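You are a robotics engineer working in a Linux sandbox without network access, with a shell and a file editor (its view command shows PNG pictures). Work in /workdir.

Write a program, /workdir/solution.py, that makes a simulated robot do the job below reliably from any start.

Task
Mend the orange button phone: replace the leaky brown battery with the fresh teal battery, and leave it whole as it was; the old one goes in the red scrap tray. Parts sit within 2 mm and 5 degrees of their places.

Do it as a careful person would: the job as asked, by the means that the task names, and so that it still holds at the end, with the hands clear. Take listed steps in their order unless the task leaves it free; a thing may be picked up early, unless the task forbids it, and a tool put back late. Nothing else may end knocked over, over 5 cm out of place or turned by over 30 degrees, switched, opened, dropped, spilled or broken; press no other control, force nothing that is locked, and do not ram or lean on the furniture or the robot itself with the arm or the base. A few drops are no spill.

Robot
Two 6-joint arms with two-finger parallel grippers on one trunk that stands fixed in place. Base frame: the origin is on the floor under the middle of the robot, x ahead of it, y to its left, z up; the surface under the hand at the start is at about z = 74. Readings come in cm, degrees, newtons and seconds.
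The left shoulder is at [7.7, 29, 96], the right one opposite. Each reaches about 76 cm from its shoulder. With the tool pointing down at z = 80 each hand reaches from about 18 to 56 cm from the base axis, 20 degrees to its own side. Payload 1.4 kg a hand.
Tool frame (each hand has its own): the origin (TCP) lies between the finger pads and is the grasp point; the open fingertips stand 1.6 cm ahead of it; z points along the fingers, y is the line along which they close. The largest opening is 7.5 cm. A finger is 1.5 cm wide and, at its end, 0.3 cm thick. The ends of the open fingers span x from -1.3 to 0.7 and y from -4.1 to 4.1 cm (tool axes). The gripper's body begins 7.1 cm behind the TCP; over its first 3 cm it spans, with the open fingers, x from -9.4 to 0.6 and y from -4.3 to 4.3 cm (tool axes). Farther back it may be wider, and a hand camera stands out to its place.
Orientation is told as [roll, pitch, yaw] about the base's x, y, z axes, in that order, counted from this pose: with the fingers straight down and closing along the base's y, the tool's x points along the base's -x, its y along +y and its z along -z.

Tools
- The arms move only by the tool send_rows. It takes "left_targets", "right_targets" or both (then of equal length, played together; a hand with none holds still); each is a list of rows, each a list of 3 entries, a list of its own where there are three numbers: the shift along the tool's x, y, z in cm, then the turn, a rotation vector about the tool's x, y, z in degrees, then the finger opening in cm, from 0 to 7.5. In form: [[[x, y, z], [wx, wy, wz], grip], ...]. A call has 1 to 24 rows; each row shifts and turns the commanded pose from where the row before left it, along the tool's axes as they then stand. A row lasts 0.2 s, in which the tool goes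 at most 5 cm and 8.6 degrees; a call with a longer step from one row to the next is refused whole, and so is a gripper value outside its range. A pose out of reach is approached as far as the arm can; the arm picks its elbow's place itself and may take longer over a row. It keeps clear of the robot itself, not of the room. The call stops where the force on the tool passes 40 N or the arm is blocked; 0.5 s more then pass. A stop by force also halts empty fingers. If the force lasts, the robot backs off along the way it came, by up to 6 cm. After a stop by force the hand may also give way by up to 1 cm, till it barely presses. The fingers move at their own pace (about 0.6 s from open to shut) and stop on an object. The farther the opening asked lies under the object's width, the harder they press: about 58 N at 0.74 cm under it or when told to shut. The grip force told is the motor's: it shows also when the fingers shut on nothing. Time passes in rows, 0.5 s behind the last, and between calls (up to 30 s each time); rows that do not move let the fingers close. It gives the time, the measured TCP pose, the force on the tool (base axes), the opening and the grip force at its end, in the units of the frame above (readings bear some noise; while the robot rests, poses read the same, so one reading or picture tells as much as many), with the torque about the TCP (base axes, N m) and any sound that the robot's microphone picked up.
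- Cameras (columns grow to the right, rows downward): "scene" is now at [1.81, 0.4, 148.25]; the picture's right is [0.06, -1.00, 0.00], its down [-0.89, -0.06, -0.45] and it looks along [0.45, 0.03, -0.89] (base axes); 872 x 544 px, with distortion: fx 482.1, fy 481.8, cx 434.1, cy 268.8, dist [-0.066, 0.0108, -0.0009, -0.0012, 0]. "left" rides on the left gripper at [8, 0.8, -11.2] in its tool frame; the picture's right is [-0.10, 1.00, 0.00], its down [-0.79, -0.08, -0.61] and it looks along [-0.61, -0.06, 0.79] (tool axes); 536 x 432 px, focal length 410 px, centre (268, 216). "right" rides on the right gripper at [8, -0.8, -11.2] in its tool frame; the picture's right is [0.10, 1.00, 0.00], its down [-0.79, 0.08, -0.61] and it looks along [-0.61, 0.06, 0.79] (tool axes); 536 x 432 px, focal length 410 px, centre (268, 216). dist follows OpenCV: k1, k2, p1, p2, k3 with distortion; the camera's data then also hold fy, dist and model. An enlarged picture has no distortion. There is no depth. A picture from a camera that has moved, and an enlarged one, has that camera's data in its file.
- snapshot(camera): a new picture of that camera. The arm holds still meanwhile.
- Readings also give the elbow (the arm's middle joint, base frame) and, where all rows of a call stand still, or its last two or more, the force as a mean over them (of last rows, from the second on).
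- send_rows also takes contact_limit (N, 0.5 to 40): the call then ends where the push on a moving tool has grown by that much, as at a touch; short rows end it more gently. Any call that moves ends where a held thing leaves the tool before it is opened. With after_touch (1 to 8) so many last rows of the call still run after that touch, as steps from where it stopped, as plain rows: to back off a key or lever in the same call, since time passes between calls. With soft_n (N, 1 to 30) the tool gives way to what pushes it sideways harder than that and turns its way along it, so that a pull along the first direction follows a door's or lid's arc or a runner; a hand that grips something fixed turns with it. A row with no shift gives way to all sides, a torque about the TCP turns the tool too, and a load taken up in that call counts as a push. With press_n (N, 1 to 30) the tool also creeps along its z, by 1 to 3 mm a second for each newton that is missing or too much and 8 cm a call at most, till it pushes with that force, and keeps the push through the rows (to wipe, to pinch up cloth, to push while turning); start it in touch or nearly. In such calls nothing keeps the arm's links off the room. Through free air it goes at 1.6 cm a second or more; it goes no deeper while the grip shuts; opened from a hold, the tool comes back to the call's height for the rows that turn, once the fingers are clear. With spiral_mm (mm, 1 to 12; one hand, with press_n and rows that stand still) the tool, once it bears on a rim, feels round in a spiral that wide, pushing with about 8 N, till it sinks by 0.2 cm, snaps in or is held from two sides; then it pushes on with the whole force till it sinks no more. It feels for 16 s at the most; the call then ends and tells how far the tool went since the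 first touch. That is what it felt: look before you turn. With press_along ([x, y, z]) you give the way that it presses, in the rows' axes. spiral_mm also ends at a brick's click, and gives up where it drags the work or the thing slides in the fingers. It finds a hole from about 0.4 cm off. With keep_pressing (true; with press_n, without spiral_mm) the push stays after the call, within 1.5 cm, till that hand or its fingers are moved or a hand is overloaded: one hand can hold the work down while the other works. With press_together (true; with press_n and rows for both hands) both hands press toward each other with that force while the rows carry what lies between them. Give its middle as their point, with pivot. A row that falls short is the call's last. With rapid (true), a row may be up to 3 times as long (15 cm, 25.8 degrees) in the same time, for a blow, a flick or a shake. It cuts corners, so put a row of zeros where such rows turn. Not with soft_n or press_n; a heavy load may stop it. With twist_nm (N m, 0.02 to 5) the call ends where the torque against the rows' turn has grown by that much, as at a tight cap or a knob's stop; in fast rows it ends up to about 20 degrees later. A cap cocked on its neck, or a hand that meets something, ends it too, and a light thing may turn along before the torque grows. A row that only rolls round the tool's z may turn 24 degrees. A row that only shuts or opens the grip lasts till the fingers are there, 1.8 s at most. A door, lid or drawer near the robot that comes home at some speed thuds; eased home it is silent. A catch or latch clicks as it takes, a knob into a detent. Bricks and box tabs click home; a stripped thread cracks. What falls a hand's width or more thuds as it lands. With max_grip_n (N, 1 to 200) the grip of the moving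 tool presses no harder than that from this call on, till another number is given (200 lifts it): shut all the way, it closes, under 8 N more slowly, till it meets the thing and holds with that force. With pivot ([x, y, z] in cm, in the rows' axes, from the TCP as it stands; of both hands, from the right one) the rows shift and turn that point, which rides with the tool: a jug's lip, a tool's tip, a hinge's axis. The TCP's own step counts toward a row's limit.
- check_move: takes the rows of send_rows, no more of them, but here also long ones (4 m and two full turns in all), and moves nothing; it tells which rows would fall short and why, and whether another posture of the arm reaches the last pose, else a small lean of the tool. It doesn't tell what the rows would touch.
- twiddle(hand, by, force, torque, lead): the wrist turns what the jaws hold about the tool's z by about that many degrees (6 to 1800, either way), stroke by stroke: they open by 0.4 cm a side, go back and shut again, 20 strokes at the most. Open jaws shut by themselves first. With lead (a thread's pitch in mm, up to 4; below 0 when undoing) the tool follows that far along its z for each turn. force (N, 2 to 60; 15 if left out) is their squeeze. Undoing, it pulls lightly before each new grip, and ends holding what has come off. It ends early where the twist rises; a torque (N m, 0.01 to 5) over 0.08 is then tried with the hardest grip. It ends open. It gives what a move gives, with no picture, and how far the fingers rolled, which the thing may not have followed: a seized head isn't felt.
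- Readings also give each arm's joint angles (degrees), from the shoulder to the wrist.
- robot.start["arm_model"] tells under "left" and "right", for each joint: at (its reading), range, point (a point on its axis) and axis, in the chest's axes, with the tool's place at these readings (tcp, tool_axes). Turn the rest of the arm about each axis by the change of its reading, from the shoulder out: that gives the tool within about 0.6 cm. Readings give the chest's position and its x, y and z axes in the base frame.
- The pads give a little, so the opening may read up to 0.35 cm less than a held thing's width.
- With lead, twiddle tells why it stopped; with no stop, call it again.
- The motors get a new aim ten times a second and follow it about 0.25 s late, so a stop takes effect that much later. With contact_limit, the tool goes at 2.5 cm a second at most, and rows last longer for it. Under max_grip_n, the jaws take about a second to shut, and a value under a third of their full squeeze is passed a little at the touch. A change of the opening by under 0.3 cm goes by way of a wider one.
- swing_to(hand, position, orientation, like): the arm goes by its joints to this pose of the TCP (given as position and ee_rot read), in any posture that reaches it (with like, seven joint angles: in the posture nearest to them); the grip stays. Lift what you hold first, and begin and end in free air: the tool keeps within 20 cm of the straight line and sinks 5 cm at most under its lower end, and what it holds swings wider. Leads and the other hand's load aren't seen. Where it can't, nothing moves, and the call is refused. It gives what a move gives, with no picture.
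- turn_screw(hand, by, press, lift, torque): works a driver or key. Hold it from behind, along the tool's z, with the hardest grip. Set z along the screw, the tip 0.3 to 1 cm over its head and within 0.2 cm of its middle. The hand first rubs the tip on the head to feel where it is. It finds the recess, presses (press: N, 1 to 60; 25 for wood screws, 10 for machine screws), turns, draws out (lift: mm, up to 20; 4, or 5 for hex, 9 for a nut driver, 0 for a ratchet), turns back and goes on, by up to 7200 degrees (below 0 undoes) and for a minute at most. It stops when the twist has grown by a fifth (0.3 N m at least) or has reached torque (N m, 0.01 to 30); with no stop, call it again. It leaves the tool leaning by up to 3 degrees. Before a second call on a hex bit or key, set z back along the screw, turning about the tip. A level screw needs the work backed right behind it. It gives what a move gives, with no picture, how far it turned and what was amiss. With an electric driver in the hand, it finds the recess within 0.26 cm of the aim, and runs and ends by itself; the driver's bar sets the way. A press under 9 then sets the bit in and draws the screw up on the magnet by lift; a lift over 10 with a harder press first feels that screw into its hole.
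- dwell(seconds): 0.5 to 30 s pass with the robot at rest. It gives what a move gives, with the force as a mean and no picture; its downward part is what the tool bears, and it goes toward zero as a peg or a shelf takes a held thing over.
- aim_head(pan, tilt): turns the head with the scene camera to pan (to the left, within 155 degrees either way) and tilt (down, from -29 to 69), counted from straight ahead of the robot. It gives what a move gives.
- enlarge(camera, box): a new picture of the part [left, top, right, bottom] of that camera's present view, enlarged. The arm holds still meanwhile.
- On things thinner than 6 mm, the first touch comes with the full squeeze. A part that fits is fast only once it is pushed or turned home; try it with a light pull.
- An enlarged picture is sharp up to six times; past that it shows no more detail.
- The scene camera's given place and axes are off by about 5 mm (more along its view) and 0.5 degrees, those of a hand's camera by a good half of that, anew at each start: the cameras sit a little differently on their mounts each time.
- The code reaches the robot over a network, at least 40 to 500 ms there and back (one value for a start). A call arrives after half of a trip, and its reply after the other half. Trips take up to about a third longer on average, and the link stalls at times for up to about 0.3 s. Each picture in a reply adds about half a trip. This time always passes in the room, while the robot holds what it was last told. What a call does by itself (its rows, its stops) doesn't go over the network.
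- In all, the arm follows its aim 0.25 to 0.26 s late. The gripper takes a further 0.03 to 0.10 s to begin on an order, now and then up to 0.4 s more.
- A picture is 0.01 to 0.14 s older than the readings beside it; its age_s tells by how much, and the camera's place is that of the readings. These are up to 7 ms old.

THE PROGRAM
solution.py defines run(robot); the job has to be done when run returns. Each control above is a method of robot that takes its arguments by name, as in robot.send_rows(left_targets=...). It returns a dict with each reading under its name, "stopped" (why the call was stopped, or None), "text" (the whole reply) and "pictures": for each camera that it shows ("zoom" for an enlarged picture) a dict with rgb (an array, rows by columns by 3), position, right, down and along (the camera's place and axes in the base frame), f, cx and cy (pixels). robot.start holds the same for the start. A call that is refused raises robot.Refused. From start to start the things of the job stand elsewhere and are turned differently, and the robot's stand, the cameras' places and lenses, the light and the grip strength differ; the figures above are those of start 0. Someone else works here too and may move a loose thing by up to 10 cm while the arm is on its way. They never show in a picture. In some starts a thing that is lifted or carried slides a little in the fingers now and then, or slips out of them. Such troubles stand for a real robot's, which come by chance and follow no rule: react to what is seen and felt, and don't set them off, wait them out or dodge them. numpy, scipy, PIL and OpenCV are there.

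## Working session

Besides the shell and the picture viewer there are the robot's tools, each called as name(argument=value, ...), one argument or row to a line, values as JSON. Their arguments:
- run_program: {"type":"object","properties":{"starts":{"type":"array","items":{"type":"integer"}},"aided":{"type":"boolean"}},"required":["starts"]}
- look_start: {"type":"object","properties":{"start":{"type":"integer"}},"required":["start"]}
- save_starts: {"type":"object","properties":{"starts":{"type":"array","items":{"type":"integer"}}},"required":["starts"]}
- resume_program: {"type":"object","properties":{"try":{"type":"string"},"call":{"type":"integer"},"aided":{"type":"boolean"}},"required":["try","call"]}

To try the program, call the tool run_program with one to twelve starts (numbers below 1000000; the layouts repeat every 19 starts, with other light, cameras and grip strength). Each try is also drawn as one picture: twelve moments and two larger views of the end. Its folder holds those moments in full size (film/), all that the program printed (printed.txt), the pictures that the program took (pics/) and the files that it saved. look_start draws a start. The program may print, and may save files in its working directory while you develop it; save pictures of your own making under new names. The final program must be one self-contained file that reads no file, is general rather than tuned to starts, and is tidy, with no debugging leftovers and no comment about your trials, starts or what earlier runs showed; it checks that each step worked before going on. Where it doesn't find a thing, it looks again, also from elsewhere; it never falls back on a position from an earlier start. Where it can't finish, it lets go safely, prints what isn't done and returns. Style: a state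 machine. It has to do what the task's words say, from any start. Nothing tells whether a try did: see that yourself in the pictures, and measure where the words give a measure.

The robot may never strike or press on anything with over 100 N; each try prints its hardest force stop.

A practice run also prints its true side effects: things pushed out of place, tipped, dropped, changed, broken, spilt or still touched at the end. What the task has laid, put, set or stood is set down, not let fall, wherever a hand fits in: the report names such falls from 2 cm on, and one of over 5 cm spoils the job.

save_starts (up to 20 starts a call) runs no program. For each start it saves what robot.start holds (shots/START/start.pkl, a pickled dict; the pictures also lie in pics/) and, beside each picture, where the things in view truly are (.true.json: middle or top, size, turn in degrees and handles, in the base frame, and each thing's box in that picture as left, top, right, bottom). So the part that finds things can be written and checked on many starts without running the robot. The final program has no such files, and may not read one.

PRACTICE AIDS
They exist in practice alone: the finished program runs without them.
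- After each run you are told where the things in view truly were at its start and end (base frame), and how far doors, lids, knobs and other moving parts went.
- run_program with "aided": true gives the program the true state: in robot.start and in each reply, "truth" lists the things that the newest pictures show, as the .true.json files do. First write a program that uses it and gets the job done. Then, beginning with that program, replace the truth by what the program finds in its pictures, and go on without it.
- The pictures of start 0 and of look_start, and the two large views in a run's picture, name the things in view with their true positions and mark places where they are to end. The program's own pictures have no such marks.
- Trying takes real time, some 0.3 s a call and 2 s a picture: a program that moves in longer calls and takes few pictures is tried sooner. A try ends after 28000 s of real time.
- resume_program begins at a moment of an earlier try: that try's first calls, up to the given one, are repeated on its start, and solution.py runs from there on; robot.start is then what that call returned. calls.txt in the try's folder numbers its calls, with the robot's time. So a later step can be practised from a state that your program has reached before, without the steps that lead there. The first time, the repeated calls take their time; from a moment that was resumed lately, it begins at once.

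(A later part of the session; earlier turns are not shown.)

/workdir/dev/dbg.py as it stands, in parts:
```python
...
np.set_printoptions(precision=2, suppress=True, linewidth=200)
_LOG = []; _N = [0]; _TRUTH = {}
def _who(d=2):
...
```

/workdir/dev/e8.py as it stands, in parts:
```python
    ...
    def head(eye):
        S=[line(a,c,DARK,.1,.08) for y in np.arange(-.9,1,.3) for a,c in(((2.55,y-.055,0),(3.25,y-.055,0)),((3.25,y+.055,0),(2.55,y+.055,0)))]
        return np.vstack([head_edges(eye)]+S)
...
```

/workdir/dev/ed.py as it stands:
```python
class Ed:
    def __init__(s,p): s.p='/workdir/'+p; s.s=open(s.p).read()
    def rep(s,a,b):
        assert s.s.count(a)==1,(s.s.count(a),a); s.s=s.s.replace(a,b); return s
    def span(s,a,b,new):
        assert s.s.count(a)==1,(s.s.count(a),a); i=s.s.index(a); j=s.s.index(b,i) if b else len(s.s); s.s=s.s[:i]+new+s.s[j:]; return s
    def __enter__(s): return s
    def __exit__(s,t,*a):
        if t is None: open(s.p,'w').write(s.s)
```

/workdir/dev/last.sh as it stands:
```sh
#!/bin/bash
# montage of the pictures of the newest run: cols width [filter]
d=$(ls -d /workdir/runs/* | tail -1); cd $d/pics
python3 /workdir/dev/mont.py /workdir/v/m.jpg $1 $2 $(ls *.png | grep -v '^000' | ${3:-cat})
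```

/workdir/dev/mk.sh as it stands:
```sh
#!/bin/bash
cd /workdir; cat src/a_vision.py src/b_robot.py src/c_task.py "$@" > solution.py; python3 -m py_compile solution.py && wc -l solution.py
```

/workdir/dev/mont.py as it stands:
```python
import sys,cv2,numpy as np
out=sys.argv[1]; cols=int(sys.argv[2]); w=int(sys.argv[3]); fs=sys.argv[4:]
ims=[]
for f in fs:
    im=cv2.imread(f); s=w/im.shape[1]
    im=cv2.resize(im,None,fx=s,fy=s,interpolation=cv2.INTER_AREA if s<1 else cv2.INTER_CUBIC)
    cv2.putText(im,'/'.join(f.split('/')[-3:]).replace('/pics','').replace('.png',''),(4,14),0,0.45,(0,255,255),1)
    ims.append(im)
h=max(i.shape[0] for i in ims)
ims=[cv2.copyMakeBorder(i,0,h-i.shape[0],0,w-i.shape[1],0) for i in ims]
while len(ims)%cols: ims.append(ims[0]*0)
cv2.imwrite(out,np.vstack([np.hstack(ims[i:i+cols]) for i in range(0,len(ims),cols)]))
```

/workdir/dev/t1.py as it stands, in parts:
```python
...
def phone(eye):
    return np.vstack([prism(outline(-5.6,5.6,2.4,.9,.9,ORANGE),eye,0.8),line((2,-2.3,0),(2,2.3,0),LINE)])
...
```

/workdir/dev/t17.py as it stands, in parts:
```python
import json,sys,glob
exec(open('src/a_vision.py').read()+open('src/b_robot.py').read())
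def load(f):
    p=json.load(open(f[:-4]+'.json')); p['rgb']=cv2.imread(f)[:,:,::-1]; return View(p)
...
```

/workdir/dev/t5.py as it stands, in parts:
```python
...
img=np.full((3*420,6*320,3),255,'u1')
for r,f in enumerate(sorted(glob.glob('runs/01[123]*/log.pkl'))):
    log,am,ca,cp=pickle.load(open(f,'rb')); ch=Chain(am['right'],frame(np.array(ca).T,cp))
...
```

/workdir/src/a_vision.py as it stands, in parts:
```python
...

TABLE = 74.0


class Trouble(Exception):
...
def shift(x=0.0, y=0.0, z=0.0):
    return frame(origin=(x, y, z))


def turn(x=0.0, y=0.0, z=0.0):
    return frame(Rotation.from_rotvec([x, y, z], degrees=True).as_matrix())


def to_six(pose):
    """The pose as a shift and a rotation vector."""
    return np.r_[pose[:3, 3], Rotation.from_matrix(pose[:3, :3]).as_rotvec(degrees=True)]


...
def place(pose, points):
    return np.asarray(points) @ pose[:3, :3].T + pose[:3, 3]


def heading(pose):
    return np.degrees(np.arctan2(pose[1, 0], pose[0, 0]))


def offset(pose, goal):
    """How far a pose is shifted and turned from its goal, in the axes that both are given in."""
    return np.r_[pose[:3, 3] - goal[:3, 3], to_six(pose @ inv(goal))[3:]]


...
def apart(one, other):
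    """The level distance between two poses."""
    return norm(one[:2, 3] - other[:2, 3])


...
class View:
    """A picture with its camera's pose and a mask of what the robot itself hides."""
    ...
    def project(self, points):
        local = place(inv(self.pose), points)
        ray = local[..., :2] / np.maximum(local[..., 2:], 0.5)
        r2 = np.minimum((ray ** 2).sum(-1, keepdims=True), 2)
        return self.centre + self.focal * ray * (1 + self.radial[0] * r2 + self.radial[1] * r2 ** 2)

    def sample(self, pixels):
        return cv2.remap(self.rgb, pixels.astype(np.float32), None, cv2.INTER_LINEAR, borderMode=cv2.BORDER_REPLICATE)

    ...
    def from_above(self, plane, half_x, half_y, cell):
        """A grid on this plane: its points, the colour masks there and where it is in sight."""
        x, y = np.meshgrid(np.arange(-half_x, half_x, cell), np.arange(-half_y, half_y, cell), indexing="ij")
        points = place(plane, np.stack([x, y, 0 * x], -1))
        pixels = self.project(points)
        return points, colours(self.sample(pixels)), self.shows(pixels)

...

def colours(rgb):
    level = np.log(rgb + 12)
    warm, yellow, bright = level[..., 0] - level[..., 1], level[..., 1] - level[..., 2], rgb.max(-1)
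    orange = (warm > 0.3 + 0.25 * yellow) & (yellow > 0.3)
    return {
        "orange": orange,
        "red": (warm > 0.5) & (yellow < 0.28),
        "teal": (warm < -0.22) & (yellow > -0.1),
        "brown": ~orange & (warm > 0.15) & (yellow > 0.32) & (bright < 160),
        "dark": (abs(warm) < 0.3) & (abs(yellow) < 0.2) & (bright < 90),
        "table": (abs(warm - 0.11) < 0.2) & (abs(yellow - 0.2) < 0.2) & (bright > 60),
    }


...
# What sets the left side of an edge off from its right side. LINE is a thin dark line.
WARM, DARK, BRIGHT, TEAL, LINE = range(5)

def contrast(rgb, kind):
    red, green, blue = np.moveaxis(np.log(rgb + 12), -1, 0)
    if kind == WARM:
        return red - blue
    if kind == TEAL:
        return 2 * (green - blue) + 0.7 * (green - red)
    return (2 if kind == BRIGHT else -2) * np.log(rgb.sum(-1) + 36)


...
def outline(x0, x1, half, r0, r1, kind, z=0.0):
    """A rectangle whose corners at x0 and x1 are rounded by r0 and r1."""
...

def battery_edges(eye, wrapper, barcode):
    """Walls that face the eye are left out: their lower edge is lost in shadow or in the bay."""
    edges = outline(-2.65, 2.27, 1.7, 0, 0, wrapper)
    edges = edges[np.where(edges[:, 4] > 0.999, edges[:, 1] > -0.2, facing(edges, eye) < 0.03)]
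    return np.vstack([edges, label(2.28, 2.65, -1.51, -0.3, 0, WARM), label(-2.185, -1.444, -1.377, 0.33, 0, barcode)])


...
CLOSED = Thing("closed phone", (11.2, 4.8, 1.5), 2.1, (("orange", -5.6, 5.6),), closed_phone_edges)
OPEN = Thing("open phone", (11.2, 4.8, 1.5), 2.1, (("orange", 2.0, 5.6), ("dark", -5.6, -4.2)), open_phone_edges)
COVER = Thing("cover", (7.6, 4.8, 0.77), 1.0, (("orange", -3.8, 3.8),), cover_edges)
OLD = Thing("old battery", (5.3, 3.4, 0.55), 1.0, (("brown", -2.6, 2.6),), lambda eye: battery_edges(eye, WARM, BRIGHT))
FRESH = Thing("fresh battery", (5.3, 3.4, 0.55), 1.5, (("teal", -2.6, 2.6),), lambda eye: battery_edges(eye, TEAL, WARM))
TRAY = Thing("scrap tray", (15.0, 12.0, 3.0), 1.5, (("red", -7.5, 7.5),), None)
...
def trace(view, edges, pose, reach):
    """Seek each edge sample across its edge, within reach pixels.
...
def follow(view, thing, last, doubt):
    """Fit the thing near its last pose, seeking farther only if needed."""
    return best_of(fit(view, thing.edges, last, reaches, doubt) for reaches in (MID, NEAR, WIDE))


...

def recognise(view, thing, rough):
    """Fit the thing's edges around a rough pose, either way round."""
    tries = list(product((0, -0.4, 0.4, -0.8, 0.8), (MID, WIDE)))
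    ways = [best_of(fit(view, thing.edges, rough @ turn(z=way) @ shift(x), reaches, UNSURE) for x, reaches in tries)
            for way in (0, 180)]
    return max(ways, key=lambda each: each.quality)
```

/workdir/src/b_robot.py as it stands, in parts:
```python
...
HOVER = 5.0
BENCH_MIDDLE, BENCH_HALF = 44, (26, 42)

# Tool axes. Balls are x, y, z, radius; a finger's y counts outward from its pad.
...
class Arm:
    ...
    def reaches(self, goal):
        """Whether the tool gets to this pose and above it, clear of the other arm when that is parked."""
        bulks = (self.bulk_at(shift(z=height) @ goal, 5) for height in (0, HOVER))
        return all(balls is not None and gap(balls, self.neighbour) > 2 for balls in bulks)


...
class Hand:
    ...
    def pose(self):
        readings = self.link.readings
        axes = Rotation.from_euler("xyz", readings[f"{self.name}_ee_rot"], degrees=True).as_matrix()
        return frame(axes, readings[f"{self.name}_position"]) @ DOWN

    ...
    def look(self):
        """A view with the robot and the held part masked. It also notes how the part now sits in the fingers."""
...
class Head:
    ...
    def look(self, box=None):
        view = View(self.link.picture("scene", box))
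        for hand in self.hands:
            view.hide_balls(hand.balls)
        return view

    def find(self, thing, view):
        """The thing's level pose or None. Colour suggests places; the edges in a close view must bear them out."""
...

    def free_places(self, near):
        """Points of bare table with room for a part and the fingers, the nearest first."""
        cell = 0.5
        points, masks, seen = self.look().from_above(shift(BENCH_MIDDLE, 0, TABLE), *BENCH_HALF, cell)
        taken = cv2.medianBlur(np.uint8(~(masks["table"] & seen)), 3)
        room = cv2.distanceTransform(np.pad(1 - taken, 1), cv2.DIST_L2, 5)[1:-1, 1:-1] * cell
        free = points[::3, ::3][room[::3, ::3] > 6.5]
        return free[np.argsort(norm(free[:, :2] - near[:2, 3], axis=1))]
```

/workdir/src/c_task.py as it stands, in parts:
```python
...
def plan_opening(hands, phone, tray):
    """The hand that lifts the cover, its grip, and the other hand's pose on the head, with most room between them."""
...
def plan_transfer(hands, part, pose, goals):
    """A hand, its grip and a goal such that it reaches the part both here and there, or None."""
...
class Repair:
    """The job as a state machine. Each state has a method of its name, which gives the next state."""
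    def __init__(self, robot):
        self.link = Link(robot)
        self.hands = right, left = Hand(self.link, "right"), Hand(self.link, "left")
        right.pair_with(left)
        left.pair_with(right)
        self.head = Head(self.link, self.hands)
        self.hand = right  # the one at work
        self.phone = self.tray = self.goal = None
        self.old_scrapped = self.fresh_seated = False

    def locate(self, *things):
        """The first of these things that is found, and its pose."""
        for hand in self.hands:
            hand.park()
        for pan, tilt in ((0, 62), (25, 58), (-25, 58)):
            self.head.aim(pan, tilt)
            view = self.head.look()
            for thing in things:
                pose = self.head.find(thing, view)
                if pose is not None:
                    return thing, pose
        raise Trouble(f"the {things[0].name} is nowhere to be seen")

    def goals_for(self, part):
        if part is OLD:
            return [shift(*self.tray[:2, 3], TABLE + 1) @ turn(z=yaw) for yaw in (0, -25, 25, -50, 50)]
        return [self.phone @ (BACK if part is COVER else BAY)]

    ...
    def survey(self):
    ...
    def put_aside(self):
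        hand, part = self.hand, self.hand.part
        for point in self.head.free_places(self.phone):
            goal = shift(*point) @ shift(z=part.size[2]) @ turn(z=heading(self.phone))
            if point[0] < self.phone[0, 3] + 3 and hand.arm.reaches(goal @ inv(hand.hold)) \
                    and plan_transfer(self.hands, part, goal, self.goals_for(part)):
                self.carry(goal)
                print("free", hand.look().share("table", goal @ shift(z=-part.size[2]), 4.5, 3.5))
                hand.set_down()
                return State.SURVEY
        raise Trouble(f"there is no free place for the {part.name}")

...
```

```bash
cd /workdir; cat > dev/t18.py <<'E'
import json,sys,glob,pickle
exec(open('src/a_vision.py').read()+open('src/b_robot.py').read())
ims=[]
fs=sorted(glob.glob('runs/02[34]_start*/survey.pkl'),key=lambda f:int(f.split('start')[1].split('/')[0]))
for f in fs:
    d=pickle.load(open(f,'rb')); v=View(d['view'][0]); v.hidden=d['view'][1]
    pts,m,seen=v.from_above(shift(BENCH_MIDDLE,0,TABLE),*BENCH_HALF,.25)
    rgb=v.sample(v.project(pts))*np.where(seen,1,.5)[...,None]
    a=np.ascontiguousarray(rgb[::-1,::-1,::-1].astype('u1'))
    cv2.putText(a,str(int(f.split('start')[1].split('/')[0])%19),(4,14),0,.5,(0,255,255),1)
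    ims.append(a)
ims.append(ims[0]*0)
cv2.imwrite('v/m.jpg',np.vstack([np.hstack(ims[i:i+4]) for i in range(0,20,4)]))
print(d['truth'])
E
python3 dev/t18.py
```

```text
{'orange button phone': ([41.6, -17.7, 75.3], -7.0, 0, [74.6, 76.1]), 'fresh teal battery': ([41.4, -25.3, 75.6], -17.0, 0, [75.3, 75.8]), 'orange battery cover': ([39.8, -17.5, 75.7], -7.0, 0, [75.3, 76.1]), 'red scrap tray': ([35.8, 15.9, 75.5], 18.0, 0, [74.0, 77.0]), 'blue repair pad': ([40.4, -18.5, 74.6], -17.0, 0, [74.0, 75.3])}
```

View /workdir/v/m.jpg

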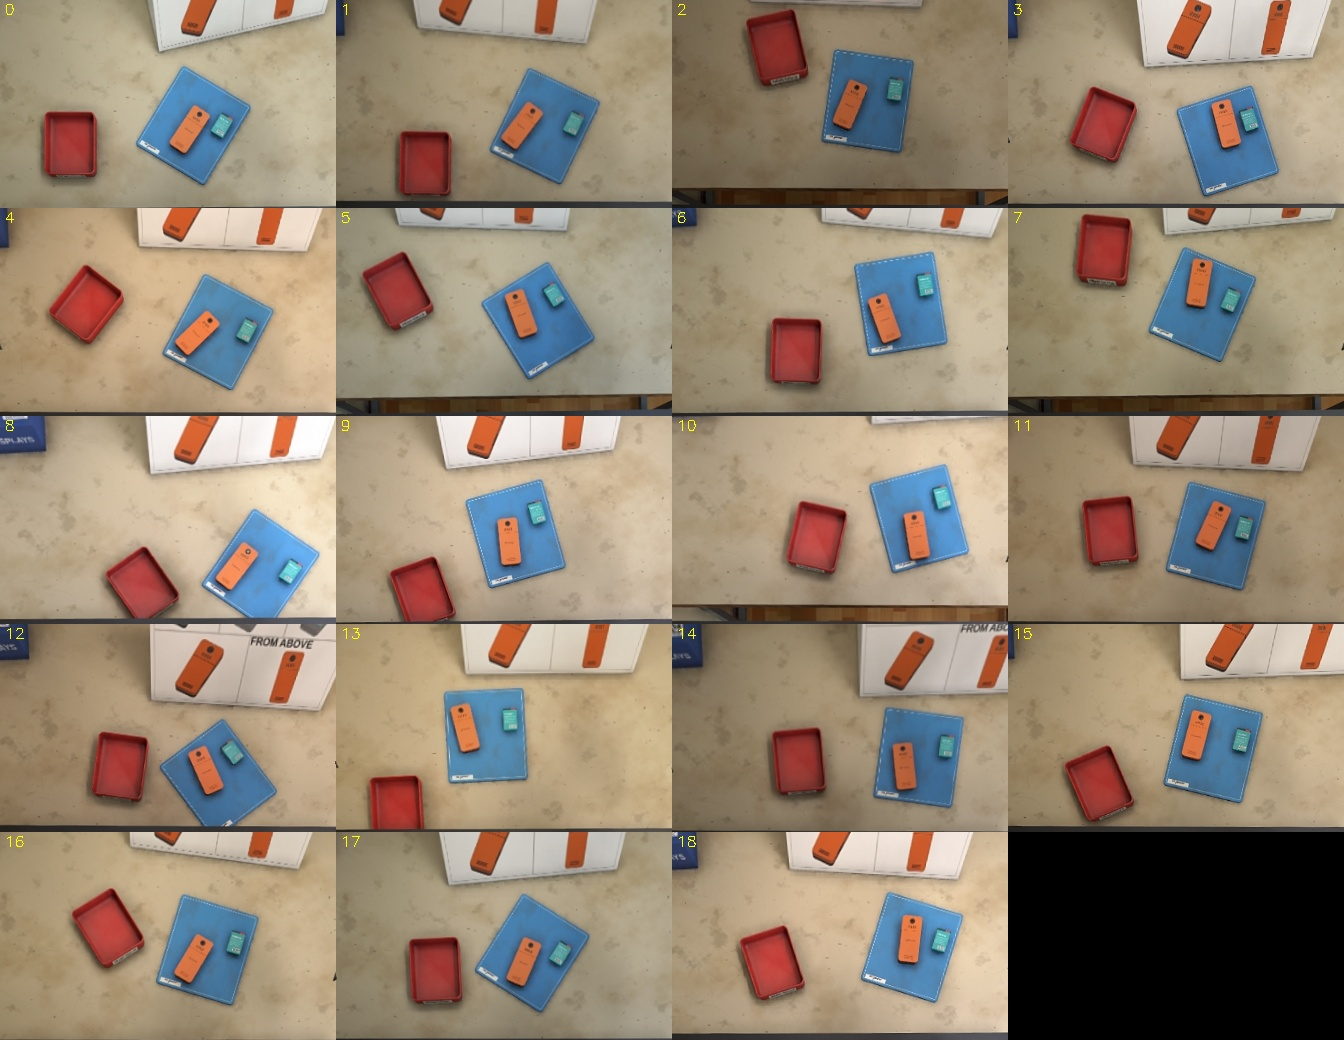

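```bash
cd /workdir; cat > dev/t19.py <<'E'
import json,sys,glob,pickle
exec(open('src/a_vision.py').read()+open('src/b_robot.py').read())
ims=[]
fs=sorted(glob.glob('runs/02[34]_start*/survey.pkl'),key=lambda f:int(f.split('start')[1].split('/')[0]))
def clearance(taken,cell):
    return cv2.distanceTransform(np.uint8(~taken),cv2.DIST_L2,5)*cell
for f in fs:
    d=pickle.load(open(f,'rb')); v=View(d['view'][0]); v.hidden=d['view'][1]
    cell=.5
    pts,m,seen=v.from_above(shift(BENCH_MIDDLE,0,TABLE),*BENCH_HALF,cell)
    rgb=v.sample(v.project(pts))
    level=np.log(rgb+12); warm,yellow=level[...,0]-level[...,1],level[...,1]-level[...,2]
    t=m['table']&seen
    w0,y0=np.median(warm[t]),np.median(yellow[t])
    pale=seen&(abs(warm-w0+.05)<.15)&(yellow<y0-.11)&(yellow>y0-.35)&(rgb.max(-1)>np.median(rgb.max(-1)[t])*.8)
    pale=cv2.medianBlur(np.uint8(pale),7)>0
    bare=cv2.medianBlur(np.uint8(t&~pale),3)>0
    room=clearance(np.pad(~bare,1,constant_values=True),cell)[1:-1,1:-1]
    ok=(room>6)&(clearance(pale,cell)>13)
    a=rgb*.7; a[pale]=(255,0,255); a[~bare&~pale]*=.5; a[ok]=a[ok]*.5+(0,120,0)
    a=np.ascontiguousarray(cv2.resize(a[::-1,::-1,::-1].astype('u1'),None,fx=2,fy=2,interpolation=0))
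    cv2.putText(a,'%d %.2f %.2f'%(int(f.split('start')[1].split('/')[0])%19,w0,y0),(4,14),0,.5,(0,255,255),1)
    ims.append(a)
ims.append(ims[0]*0)
cv2.imwrite('v/m.jpg',np.vstack([np.hstack(ims[i:i+4]) for i in range(0,20,4)]))
E
python3 dev/t19.py
```

```text
(no output)
```

View /workdir/v/m.jpg

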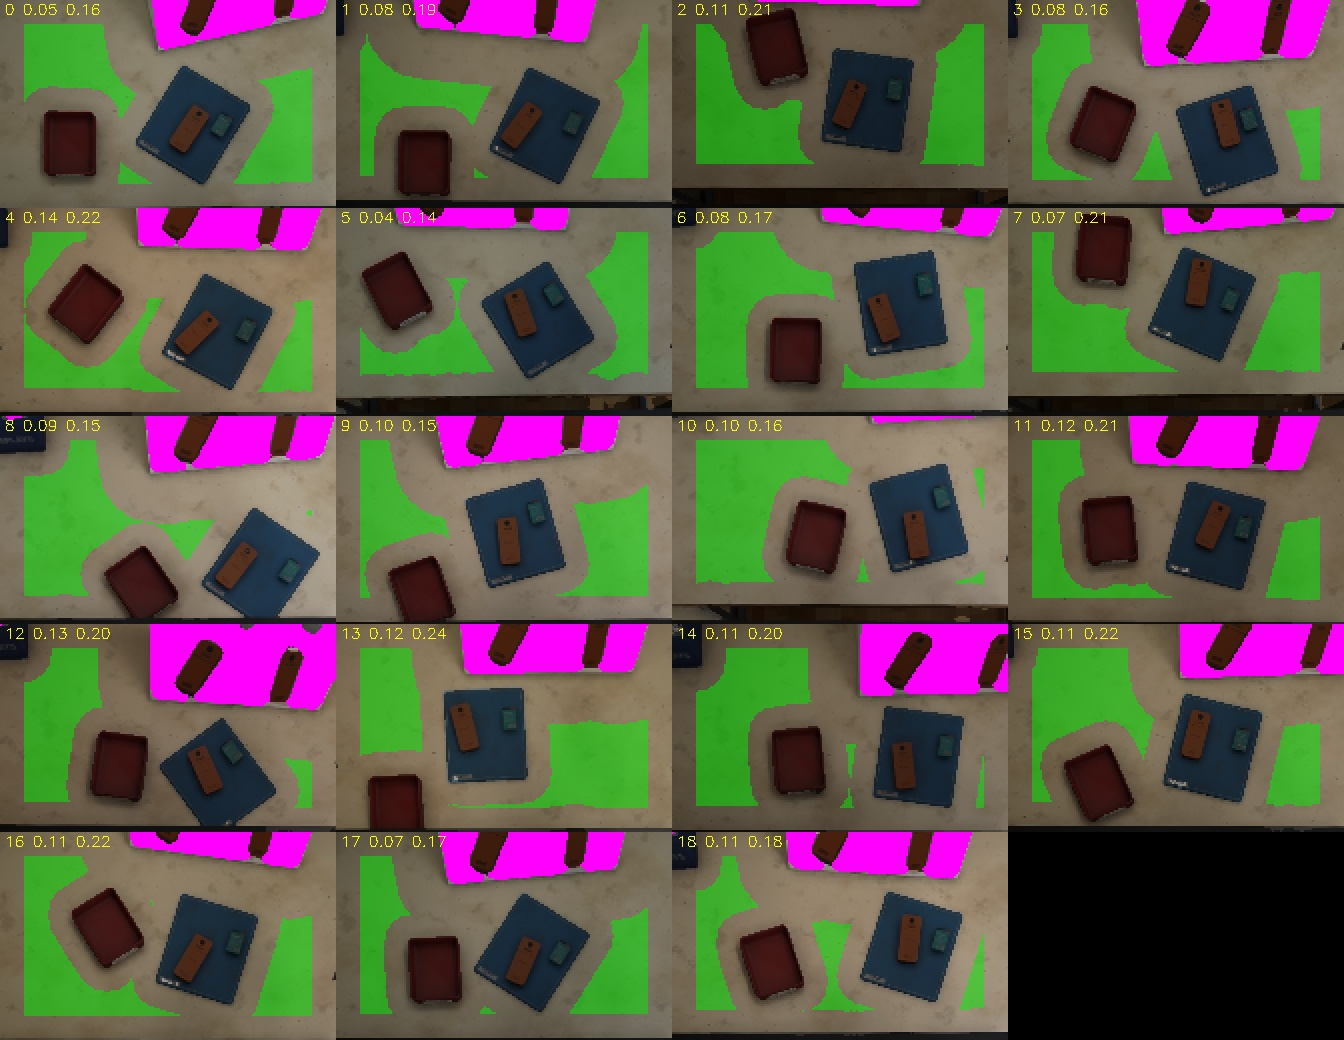

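```bash
cd /workdir; python3 - <<'E'
import sys; sys.path.insert(0,'dev')
from ed import Ed
with Ed('src/a_vision.py') as e:
    e.rep('''def colours(rgb):
    level = np.log(rgb + 12)
    warm, yellow, bright = level[..., 0] - level[..., 1], level[..., 1] - level[..., 2], rgb.max(-1)
    orange''','''def tints(rgb):
    """Red over green, green over blue, and brightness."""
    level = np.log(rgb + 12)
    return level[..., 0] - level[..., 1], level[..., 1] - level[..., 2], rgb.max(-1)


def colours(rgb):
    warm, yellow, bright = tints(rgb)
    orange''')
    e.rep('''def recognise(view''','''def free_places(view, near, cell=0.5):
    """Points of bare table for a part, clear of the upright white leaflet. Near and roomy ones come first."""
    points, masks, seen = view.from_above(shift(BENCH_MIDDLE, 0, TABLE), *BENCH_HALF, cell)
    bare = masks["table"] & seen
    warm, yellow, bright = (tint - np.median(tint[bare]) for tint in tints(view.sample(view.project(points))))
    white = cv2.medianBlur(np.uint8(seen & (abs(warm + 0.05) < 0.15) & (abs(yellow + 0.23) < 0.12) & (bright > -25)), 7)
    room = cv2.distanceTransform(np.pad(cv2.medianBlur(np.uint8(bare), 3), 1), cv2.DIST_L2, 5)[1:-1, 1:-1] * cell
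    free = (room > 5.2) & (cv2.distanceTransform(1 - white, cv2.DIST_L2, 5) * cell > 13)
    points, room = points[::2, ::2][free[::2, ::2]], room[::2, ::2][free[::2, ::2]]
    return points[np.argsort(norm(points[:, :2] - near[:2, 3], axis=1) + 5 * np.maximum(7 - room, 0))]


def recognise(view''')
    e.rep('TABLE = 74.0\n','TABLE = 74.0\nBENCH_MIDDLE, BENCH_HALF = 44, (26, 46)\n')
with Ed('src/b_robot.py') as e:
    e.rep('BENCH_MIDDLE, BENCH_HALF = 44, (26, 42)\n','')
    e.span('\n    def free_places',None,'')
with Ed('src/c_task.py') as e:
    e.rep("            view = self.head.look()\n            for thing in things:\n                pose = self.head.find(thing, view)","            self.overview = self.head.look()\n            for thing in things:\n                pose = self.head.find(thing, self.overview)")
    e.rep("self.head.free_places(self.phone)","free_places(self.overview, self.phone)")
    e.rep('''if point[0] < self.phone[0, 3] + 3 and hand.arm.reaches(goal @ inv(hand.hold)) \\
                    and plan''','if hand.arm.reaches(goal @ inv(hand.hold)) and plan')
    e.rep("self.phone = self.tray = self.goal = None","self.overview = self.phone = self.tray = self.goal = None")
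with Ed('dev/dbg.py') as e:
    e.rep("_LOG = [];","""_F = open('log.txt', 'w'); _print0 = print
def print(*a, **k):
    _print0(*a, **k, file=_F); _F.flush()
    if not str(a[0]).startswith('   '): _print0(*a, **k)
_LOG = [];""")
E
cat > dev/t20.py <<'E'
import json,sys,glob,pickle,time
exec(open('src/a_vision.py').read()+open('src/b_robot.py').read()+open('src/c_task.py').read())
fs=sorted(glob.glob('runs/02[34]_start*/survey.pkl'),key=lambda f:int(f.split('start')[1].split('/')[0]))
class R: pass
for f in fs:
    d=pickle.load(open(f,'rb')); v=View(d['view'][0]); v.hidden=d['view'][1]
    r=R(); r.start=d['start']; J=Repair(r); J.phone=d['closed phone']; J.tray=d['scrap tray']
    t0=time.time()
    lifter,grip,touch=plan_opening(J.hands,J.phone,J.tray); t1=time.time()
    for n,point in enumerate(free_places(v,J.phone)):
        goal = shift(*point) @ shift(z=.77) @ turn(z=heading(J.phone))
        if lifter.arm.reaches(goal@grip) and (p:=plan_transfer(J.hands,COVER,goal,J.goals_for(COVER))): break
    else: print('NONE')
    print(int(f.split('start')[1].split('/')[0])%19,lifter.name,np.round(to_six(J.phone)[[0,1,5]]),n,point[:2],round(apart(goal,J.phone)),p[0].name,'%.1f %.1f'%(t1-t0,time.time()-t1))
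E
python3 dev/t20.py
```

```text
0 left [ 36.  -5. -34.] 0 [46.  9.] 17 left 1.0 0.1
1 left [ 37.  -4. -37.] 0 [42.  7.] 12 left 1.4 0.0
2 left [ 42.  -2. -23.] 0 [42. 11.] 14 left 1.1 0.0
3 right [ 38. -12.  15.] 0 [ 41. -29.] 17 right 1.1 0.0
4 left [ 38.  -7. -46.] 0 [44.  4.] 13 right 1.2 0.0
5 right [42. -4. 20.] 0 [36.  8.] 14 left 0.9 0.0
6 right [ 41. -11.  20.] 17 [48.  2.] 15 right 1.0 0.1
7 left [ 50.  -6. -10.] 5 [43. 13.] 20 left 1.2 0.1
8 left [ 31. -17. -38.] 0 [37. -6.] 12 right 1.1 0.0
9 right [37. -2.  6.] 0 [41. 15.] 17 left 0.9 0.0
10 right [ 39. -19.   9.] 4 [33. -6.] 14 right 0.5 0.0
11 left [ 41.  -9. -25.] 385 [56. 23.] 35 left 1.1 3.3
12 right [32. -9. 24.] 0 [ 35. -31.] 22 right 0.9 0.0
13 right [42.  9. 14.] 61 [39. 20.] 11 left 0.8 0.5
14 left [ 33. -16.   6.] 0 [37. -3.] 13 right 0.8 0.0
15 left [ 41.  -5. -15.] 0 [43.  7.] 12 left 1.1 0.0
16 left [ 37.  -6. -31.] 8 [30.  9.] 17 right 1.1 0.1
17 left [ 36.  -5. -24.] 355 [50. 24.] 32 left 1.0 3.1
18 left [ 42. -17.  -6.] 0 [46. -2.] 16 right 1.3 0.1
```

```bash
cd /workdir; sed -i 's/for n,point in enumerate(free_places(v,J.phone)):/for n,(point,yaw) in enumerate(product(free_places(v,J.phone),(0,30,-30))):/; s/turn(z=heading(J.phone))/turn(z=heading(J.phone)+yaw)/; s/n,point\[:2\]/n,yaw,point[:2]/' dev/t20.py; python3 dev/t20.py
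```

```text
0 left [ 36.  -5. -34.] 0 0 [46.  9.] 17 left 1.0 0.0
1 left [ 37.  -4. -37.] 0 0 [42.  7.] 12 left 1.2 0.1
2 left [ 42.  -2. -23.] 0 0 [42. 11.] 14 left 1.5 0.0
3 right [ 38. -12.  15.] 0 0 [ 41. -29.] 17 right 1.8 0.0
4 left [ 38.  -7. -46.] 0 0 [44.  4.] 13 right 1.2 0.0
5 right [42. -4. 20.] 0 0 [36.  8.] 14 left 1.0 0.1
6 right [ 41. -11.  20.] 25 30 [28. -3.] 15 right 1.4 0.1
7 left [ 50.  -6. -10.] 15 0 [43. 13.] 20 left 1.4 0.4
8 left [ 31. -17. -38.] 0 0 [37. -6.] 12 right 1.6 0.0
9 right [37. -2.  6.] 0 0 [41. 15.] 17 left 1.2 0.0
10 right [ 39. -19.   9.] 1 30 [31. -6.] 15 right 0.5 0.0
11 left [ 41.  -9. -25.] 221 -30 [26.  7.] 22 right 1.4 2.6
12 right [32. -9. 24.] 0 0 [ 35. -31.] 22 right 0.9 0.0
13 right [42.  9. 14.] 1 30 [42. 21.] 12 left 0.8 0.0
14 left [ 33. -16.   6.] 0 0 [37. -3.] 13 right 1.2 0.0
15 left [ 41.  -5. -15.] 0 0 [43.  7.] 12 left 1.7 0.1
16 left [ 37.  -6. -31.] 2 -30 [25.  3.] 15 left 1.1 0.0
17 left [ 36.  -5. -24.] 8 -30 [ 29. -21.] 18 right 1.2 0.1
18 left [ 42. -17.  -6.] 0 0 [46. -2.] 16 right 1.1 0.0
```

```bash
cd /workdir; python3 - <<'E'
import sys; sys.path.insert(0,'dev')
from ed import Ed
with Ed('src/c_task.py') as e:
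    e.rep("for point in free_places(self.overview, self.phone):","for point, yaw in product(free_places(self.overview, self.phone), (0, 30, -30)):")
    e.rep("turn(z=heading(self.phone))","turn(z=heading(self.phone) + yaw)")
E
dev/mk.sh dev/dbg.py
```

```text
1041 solution.py
```

run_program(
  starts=[0],
  aided=true,
)

```text
start 0: the program ran to its end; ended at 105 s after 72 calls; force stops 0; side effects: bp cell old is still touched; picture: runs/025_start0/film.png
truly, at the start (base frame, cm): orange button phone middle [37.4, -5.7, 75.3], turned -124.0 degrees; fresh teal battery middle [38.5, -13.6, 75.6], turned -122.0 degrees; orange battery cover middle [35.9, -4.7, 75.7], turned -124.0 degrees; scrap top [33.9, 23.1, 74.4], turned -90.0 degrees; red scrap tray middle [33.9, 23.1, 75.5], turned -90.0 degrees; blue repair pad middle [39.2, -6.7, 74.6], turned -122.0 degrees; battery leaflet middle [71.4, -16.7, 87.3], turned -77.0 degrees
truly, at the end (base frame, cm): orange button phone middle [37.4, -5.4, 75.3], turned -124.0 degrees; fresh teal battery middle [38.5, -13.6, 75.6], turned -122.0 degrees; orange battery cover middle [26.3, 6.0, 74.4], turned -154.0 degrees; leaky brown battery middle [34.7, 22.4, 78.9], turned -91.0 degrees; scrap top [33.9, 23.1, 74.4], turned -90.0 degrees; red scrap tray middle [33.9, 23.1, 75.5], turned -90.0 degrees; blue repair pad middle [39.2, -6.7, 74.6], turned -122.0 degrees
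PREPARE
SURVEY
LIFT_COVER
PUT_ASIDE
free 1.0
SURVEY
TAKE_OLD
SCRAP_OLD
  trouble: the old battery is not seen properly in the fingers
RECOVER
GIVE_UP
pictures 31
```

```bash
cd /workdir; sed -n '/^PUT_ASIDE/,$p' runs/025_start0/log.txt | cut -c1-230; ls runs/025_start0/pics | grep png | tr '\n' ' '; dev/last.sh 4 400 "tail -12"
```

```text
PUT_ASIDE
      L t52 move<go<carry n2 by [ 0.43  0.05  0.44 -0.13  0.56  0.07] -> [37.02, -2.02, 79.85] [-0.7, -29.8, -32.5] F [1.2, -0.7, -0.4] w 4.73  
        TRUE orange battery cover [37.1, -1.3, 77.9] -35.0 1 [77.5, 78.3]
    #13 follow cover q0.99 [ 37.12  -2.1   78.93  -0.92  -1.28 -32.88] look<carry<carry
      L t54 move<go<carry n10 by [11.35 -2.52 -6.74 13.99  1.03 26.22] -> [26.21, 5.83, 79.84] [-0.4, -28.7, -61.9] F [1.3, -1.0, -0.8] w 4.73  
        TRUE orange battery cover [26.4, 6.5, 78.1] -63.0 1 [77.6, 78.6]
    #14 follow cover q1.00 [ 26.26   5.72  78.92  -0.46  -0.23 -62.07] look<carry<carry
    #15 follow cover q1.00 [ 26.26   5.71  78.92  -0.46  -0.24 -62.07] look<put_aside<run
free 1.0
      L t56 move<set_down<put_aside n3 by [ 0.66 -0.03  0.89  0.12  0.56 -0.07] -> [25.95, 6.02, 78.92] [-0.4, -28.2, -62.0] F [-0.5, -0.3, 0.7] w 4.73  
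        TRUE orange battery cover [26.2, 6.7, 77.2] -64.0 2 [76.7, 77.7]
      L t58 move<set_down<put_aside n10 by [1.89 0.02 3.53 0.   0.   0.  ] -> [26.24, 5.67, 76.23] [-0.2, -28.7, -62.3] F [-1.1, -0.6, 0.3] w 4.73 stopped in row 9 (left hand): the force on the tool changed  
        TRUE orange battery cover [26.5, 6.4, 74.5] -64.0 1 [74.0, 74.9]
      L t60 move<set_down<put_aside n11 by [1.92 0.01 3.51 0.   0.   0.  ] -> [26.44, 5.47, 76.19] [0.1, -29.4, -62.5] F [1.5, -1.9, 0.4] w 4.73 stopped in row 3 (left hand): the force on the tool changed  
        TRUE orange battery cover [26.7, 6.2, 74.4] -64.0 0 [74.0, 74.8]
      L t61 jaws<release<set_down n3 by [0. 0. 0. 0. 0. 0.] -> [26.16, 5.39, 76.23] [-0.8, -29.0, -62.1] F [-0.5, 0.6, -0.6] w 5.51  
        TRUE orange battery cover [26.3, 6.0, 74.4] -64.0 0 [74.0, 74.7]
      L t63 move<go<rise n6 by [-2.88  0.01 -4.53 -0.13 -0.6   0.08] -> [26.23, 5.42, 81.33] [-0.1, -29.4, -62.6] F [0.3, 0.5, -1.0] w 5.51  
SURVEY
      L t66 move<go<park n13 by [  7.08  22.17 -21.14 -21.64  24.14 -81.18] -> [24.01, 33.96, 96.73] [-0.4, -0.4, 20.3] F [0.7, 0.0, 0.0] w 5.51  
    #16 spot scrap tray [(0.83, array([35. , 22.5,  0. ]))]
    #17 spot closed phone [(0.69, array([ 66.75,  -9.5 , -25.  ])), (0.66, array([ 25.5 ,   6.25, -65.  ]))]
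    #18 recognise closed phone q0.26 [ 67.36  -9.98  76.27  -1.63  -0.55 -24.68] find<locate<survey
    #19 recognise closed phone q0.48 [ 25.76   6.67  75.28   0.96   4.02 115.06] find<locate<survey
    #17 spot open phone [(0.77, array([ 37.5,  -6.5, -35. ])), (0.61, array([ 30.  ,  -0.25, 135.  ])), (0.5, array([23.  ,  3.25,  5.  ]))]
    #20 recognise open phone q0.97 [ 37.73  -6.47  76.07  -0.75  -0.51 -34.12] find<locate<survey
TAKE_OLD
      L t82 move<go<hover n18 by [-15.53 -36.89  15.04   0.01   1.02  54.64] -> [36.74, -5.41, 81.95] [-0.3, 0.6, -33.6] F [-4.2, 6.3, -0.8] w 4.99  
    #21 follow open phone q1.00 [ 37.18  -6.26  76.47   0.07  -1.57 -32.97] seek<hover<take_old
    #21 spot open phone [(0.7, array([ 37.25,  -6.25, -35.  ]))]
    #21 recognise open phone q1.00 [ 37.18  -6.26  76.47   0.07  -1.56 -32.97] seek<hover<take_old
      L t85 move<go<hover n1 by [ 0.4  -0.53 -1.   -0.67 -2.62 -0.62] -> [35.96, -5.51, 82.42] [0.4, -1.2, -33.4] F [0.9, -2.3, -0.3] w 5.94  
    #22 follow old battery q1.00 [ 36.15  -5.56  76.17  -0.53  -2.44 -32.65] seek<hover<straddle
    #22 spot old battery []
      L t88 move<nudge<align n8 by [-0.06  0.19  3.85  0.2  -1.25 -0.96] -> [36.36, -5.74, 79.11] [0.0, -3.2, -32.6] F [-0.4, 0.0, -0.2] w 4.41  
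    #23 follow old battery q1.00 [ 36.14  -5.44  76.15  -0.54  -2.28 -32.43] track<align<straddle
   ERR [ 0.37 -0.13  0.54 -0.13 -0.9  -0.16] align<straddle<pick
      L t89 move<nudge<align n4 by [ 0.61  0.16  0.97 -0.07  1.72 -0.1 ] -> [35.99, -5.35, 78.21] [0.3, -1.8, -32.6] F [-0.7, 0.3, 1.0] w 4.41  
    #24 follow old battery q0.99 [ 36.09  -5.4   76.19  -0.57  -2.07 -32.55] track<align<straddle
   ERR [-0.14 -0.   -0.37  0.27  0.31 -0.05] align<straddle<pick
      L t91 move<nudge<align n4 by [-0.29 -0.02 -0.82  0.45 -0.84  0.21] -> [35.95, -5.33, 78.29] [0.2, -1.5, -32.6] F [0.7, 0.7, 0.2] w 4.41  
    #25 follow old battery q0.99 [ 36.09  -5.42  76.24  -0.61  -1.93 -32.55] track<align<straddle
   ERR [-0.2  -0.01 -0.34  0.25  0.49 -0.05] align<straddle<pick
      L t92 move<nudge<align n3 by [-0.22 -0.02 -0.33  0.3  -0.69 -0.04] -> [36.16, -5.51, 78.72] [-0.2, -2.3, -32.6] F [0.7, -1.3, -0.9] w 4.41  
    #26 follow old battery q1.00 [ 36.14  -5.43  76.24  -0.67  -1.94 -32.52] track<align<straddle
   ERR [ 0.05 -0.06  0.07 -0.1  -0.27 -0.08] align<straddle<pick
      L t94 move<nudge<align n5 by [ 0.23  0.09  1.62 -0.23  0.75 -0.05] -> [36.21, -5.56, 77.91] [-0.4, -2.6, -32.6] F [-0.6, 0.2, 0.8] w 4.41  
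    #27 follow old battery q0.96 [ 36.11  -5.42  76.19  -0.68  -1.88 -32.58] track<align<straddle
   ERR [ 0.12 -0.07  0.41 -0.28 -0.64 -0.02] align<straddle<pick
      L t95 move<nudge<align n3 by [ 0.03  0.11  0.32 -0.54  0.52 -0.01] -> [36.12, -5.36, 77.45] [-0.1, -1.9, -32.6] F [-1.7, 1.4, 0.2] w 4.41  
    #28 follow old battery q0.92 [ 36.09  -5.37  76.19  -0.64  -1.86 -32.55] track<align<straddle
   ERR [-0.03  0.02 -0.04 -0.01  0.04 -0.05] align<straddle<pick
      L t98 jaws<clasp<pick n6 by [0. 0. 0. 0. 0. 0.] -> [36.17, -5.34, 77.47] [0.2, -1.9, -32.7] F [0.0, 0.5, 1.6] w 3.3  
        TRUE orange button phone [37.4, -5.4, 75.3] -34.0 0 [74.6, 76.1]
        TRUE leaky brown battery [36.2, -4.6, 75.6] -34.0 0 [75.3, 75.8]
    #29 follow old battery q1.00 [ 36.17  -5.34  76.16  -0.69  -2.14 -32.78] look<clasp<pick
SCRAP_OLD
      L t100 move<go<carry n6 by [-0.31 -0.04 -3.41  0.16 -0.56 -0.01] -> [36.13, -5.4, 80.09] [0.3, -1.3, -32.7] F [-2.3, 3.0, -0.2] w 3.3  
        TRUE leaky brown battery [36.2, -4.6, 78.2] -34.0 0 [77.9, 78.5]
    #30 follow old battery q0.97 [ 36.12  -5.39  78.78  -0.42  -1.55 -32.84] look<carry<carry
      L t104 move<go<carry n19 by [  9.15  25.93  -0.21  -0.04   1.89 -33.09] -> [34.94, 22.36, 80.38] [-0.3, 0.1, 0.6] F [1.8, -1.4, -0.5] w 3.3  
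        TRUE leaky brown battery [34.7, 22.4, 78.9] -1.0 2 [78.5, 79.3]
    #31 follow old battery q0.69 [34.89 22.35 79.09 -0.61 -0.18  0.46] look<carry<carry
  trouble: the old battery is not seen properly in the fingers
RECOVER
GIVE_UP
pictures 31
000_left.png 000_right.png 000_scene.png 003_right.png 007_left.png 009_scene.png 011_scene.png 012_zoom.png 015_right.png 019_left.png 021_left.png 023_left.png 026_left.png 029_right.png 038_left.png 041_left.png 043_left.png 044_left.png 054_scene.png 056_scene.png 057_zoom.png 058_zoom.png 059_zoom.png 062_left.png 065_left.png 067_left.png 069_left.png 072_left.png 074_left.png 076_left.png 078_left.png 081_left.png 083_left.png 086_left.png 
```

View /workdir/v/m.jpg

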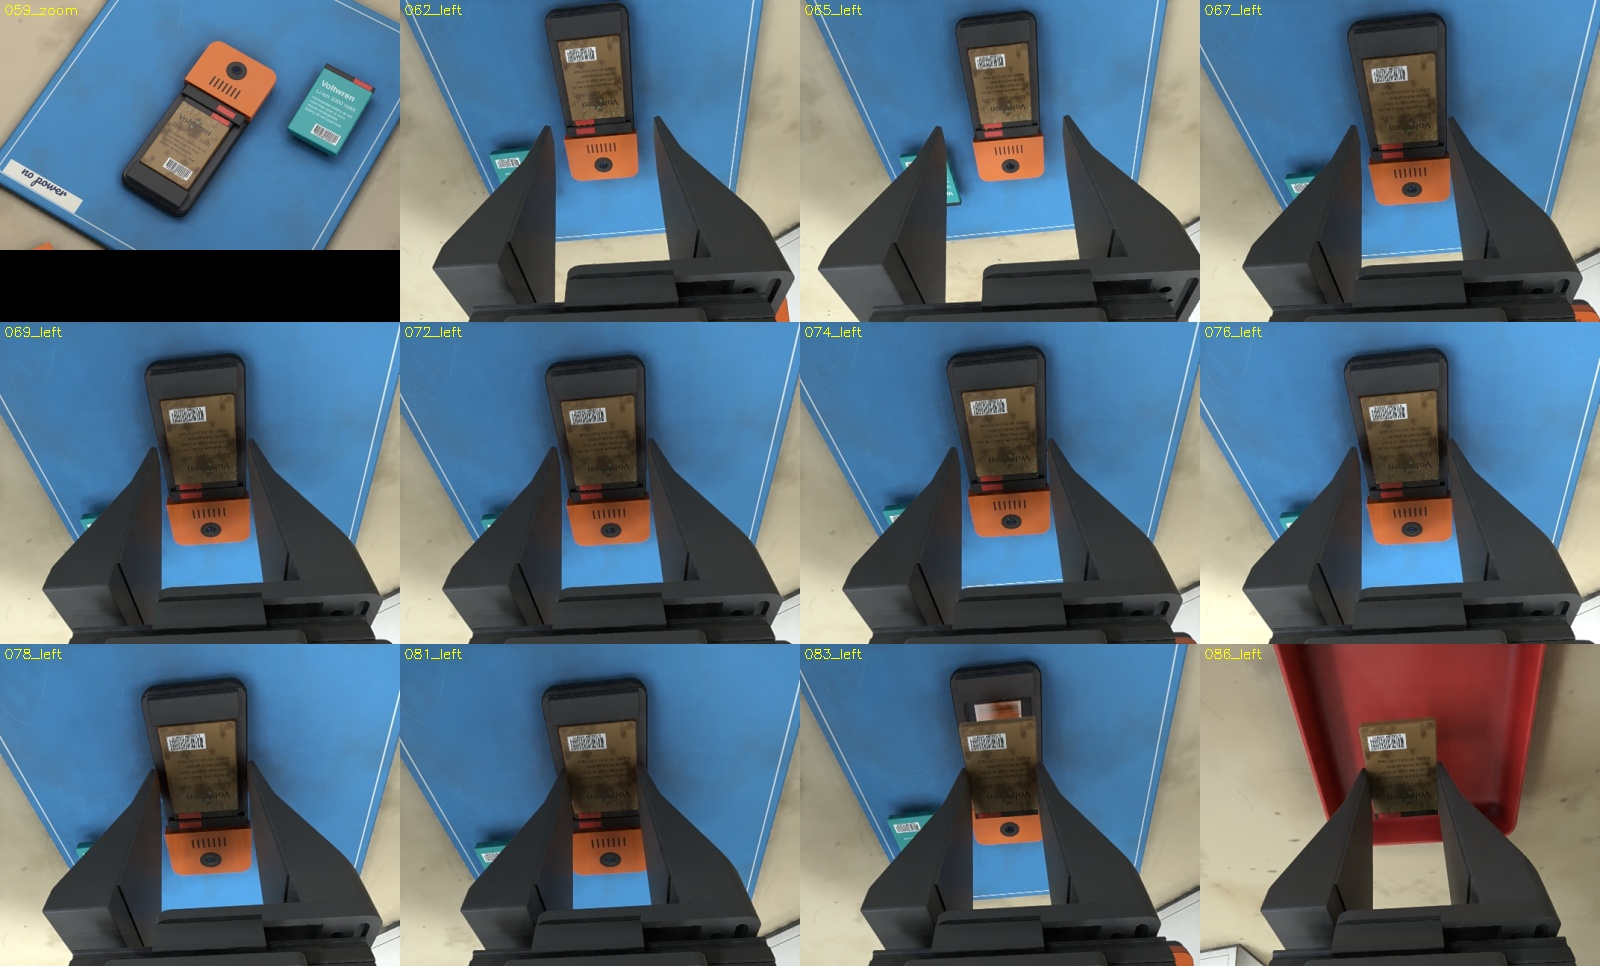

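```bash
cd /workdir; cat > dev/rp.py <<'E'
"""replay helpers"""
import json,sys,glob,pickle,os
exec(open('/workdir/src/a_vision.py').read()+open('/workdir/src/b_robot.py').read()+open('/workdir/src/c_task.py').read())
np.set_printoptions(precision=2,suppress=True,linewidth=200)
THINGS={t.name:t for t in (CLOSED,OPEN,COVER,OLD,FRESH,TRAY)}
def files(run): return sorted((f for f in glob.glob(run+'/pics/*.png') if not os.path.basename(f).startswith('000')),key=lambda f:int(os.path.basename(f).split('_')[0]))
def log(run): return pickle.load(open(run+'/log.pkl','rb'))
def view_of(run,e):
    p=dict(e['meta']); p['rgb']=cv2.imread(files(run)[e['n']-1])[:,:,::-1]; v=View(p,e['cam'])
    v.hidden=np.unpackbits(e['hidden'])[:v.hidden.size].reshape(v.hidden.shape); return v
def overlay(v,thing,pose,k=3,crop=True):
    im=cv2.resize(np.ascontiguousarray((v.rgb*np.where(v.hidden,.6,1)[...,None])[:,:,::-1].astype('u1')),None,fx=k,fy=k,interpolation=cv2.INTER_CUBIC)
    edges=thing.edges(place(inv(pose),v.pose[:3,3])); found,normals,seen,met=trace(v,edges,pose,2)
    px=v.project(place(pose,edges[:,:3])); ok=met&(abs(((px-found)*normals).sum(1))<1)
    for p,s,o in zip(px,seen,ok): cv2.circle(im,tuple(int(x) for x in (p+.5)*k),1,(0,255,0) if o else (0,0,255) if s else (128,128,128),-1)
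    if crop:
        c=(px.min(0)+px.max(0))/2*k; r=max((px.max(0)-px.min(0)).max()/2*k+25,60)
        im=cv2.getRectSubPix(im,(int(2*r),int(2*r)),tuple(map(float,c))); im=cv2.resize(im,(500,500))
    return im
def sheet(ims,cols=3,out='/workdir/v/m.jpg'):
    while len(ims)%cols: ims.append(ims[0]*0)
    cv2.imwrite(out,np.vstack([np.hstack(ims[i:i+cols]) for i in range(0,len(ims),cols)]))
E
cat > dev/t21.py <<'E'
exec(open('/workdir/dev/rp.py').read())
run='runs/025_start0'
alt=OLD._replace(edges=lambda eye: battery_edges(eye, TEAL, BRIGHT))
for e in log(run):
    if e['thing']=='old battery' and e['kind']=='follow':
        v=view_of(run,e); s=follow(v,alt,e['guess'],e['doubt']); print(e['n'],round(e['q'],2),round(s.quality,2),offset(s.pose,e['pose']))
E
python3 dev/t21.py
```

```text
22 1.0 1.0 [-0.   -0.    0.    0.01 -0.    0.  ]
23 1.0 1.0 [ 0. -0. -0. -0. -0.  0.]
24 0.99 1.0 [ 0.    0.    0.    0.   -0.    0.01]
25 0.99 1.0 [ 0.    0.    0.    0.   -0.    0.01]
26 1.0 1.0 [ 0. -0. -0.  0. -0.  0.]
27 0.96 1.0 [-0.    0.    0.01  0.02  0.02  0.02]
28 0.92 1.0 [-0.    0.    0.    0.02  0.01  0.04]
29 1.0 0.96 [ 0.   -0.    0.    0.   -0.01 -0.  ]
30 0.97 0.96 [-0.    0.    0.    0.01  0.01  0.  ]
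31 0.69 0.88 [ 0.02 -0.01 -0.04  0.01 -0.24  0.03]
```

```bash
cd /workdir; python3 - <<'E'
import sys; sys.path.insert(0,'dev')
from ed import Ed
with Ed('src/a_vision.py') as e:
    e.rep("WARM, DARK, BRIGHT, TEAL, LINE = range(5)","WARM, DARK, BRIGHT, GREEN, LINE = range(5)")
    e.rep("if kind == TEAL:","if kind == GREEN:")
    e.rep("def battery_edges(eye, wrapper, barcode):","def battery_edges(eye, barcode):")
    e.rep("outline(-2.65, 2.27, 1.7, 0, 0, wrapper)","outline(-2.65, 2.27, 1.7, 0, 0, GREEN)")
    e.rep("battery_edges(eye, WARM, BRIGHT)","battery_edges(eye, BRIGHT)")
    e.rep("battery_edges(eye, TEAL, WARM)","battery_edges(eye, WARM)")
E
dev/mk.sh dev/dbg.py
```

```text
1041 solution.py
```

run_program(
  starts=[0],
  aided=true,
)

```text
start 0: the program ran to its end; ended at 250 s after 204 calls; force stops 0; side effects: none; picture: runs/026_start0/film.png
truly, at the start (base frame, cm): orange button phone middle [37.4, -5.7, 75.3], turned -124.0 degrees; fresh teal battery middle [38.5, -13.6, 75.6], turned -122.0 degrees; orange battery cover middle [35.9, -4.7, 75.7], turned -124.0 degrees; scrap top [33.9, 23.1, 74.4], turned -90.0 degrees; red scrap tray middle [33.9, 23.1, 75.5], turned -90.0 degrees; blue repair pad middle [39.2, -6.7, 74.6], turned -122.0 degrees; battery leaflet middle [71.4, -16.7, 87.3], turned -77.0 degrees
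truly, at the end (base frame, cm): orange button phone middle [37.2, -5.1, 75.3], turned -126.0 degrees; orange battery cover middle [35.8, -4.0, 75.7], turned -126.0 degrees; leaky brown battery middle [34.6, 22.6, 74.7], turned -91.0 degrees; scrap top [33.9, 23.1, 74.4], turned -90.0 degrees; red scrap tray middle [33.9, 23.1, 75.5], turned -90.0 degrees; blue repair pad middle [39.2, -6.7, 74.6], turned -122.0 degrees
PREPARE
SURVEY
LIFT_COVER
PUT_ASIDE
free 1.0
SURVEY
TAKE_OLD
SCRAP_OLD
red 1.0
SURVEY
TAKE_FRESH
SEAT_FRESH
seated [-0.   -0.05 -0.04  0.02 -0.04 -0.08]
SURVEY
TAKE_COVER
SEAT_COVER
pressed [-0.05 -0.   -0.1  -0.17 -1.31  0.06]
pressed [-0.02 -0.   -0.1  -0.17 -1.91  0.16]
PRESS_COVER
SURVEY
INSPECT
pictures 94
```

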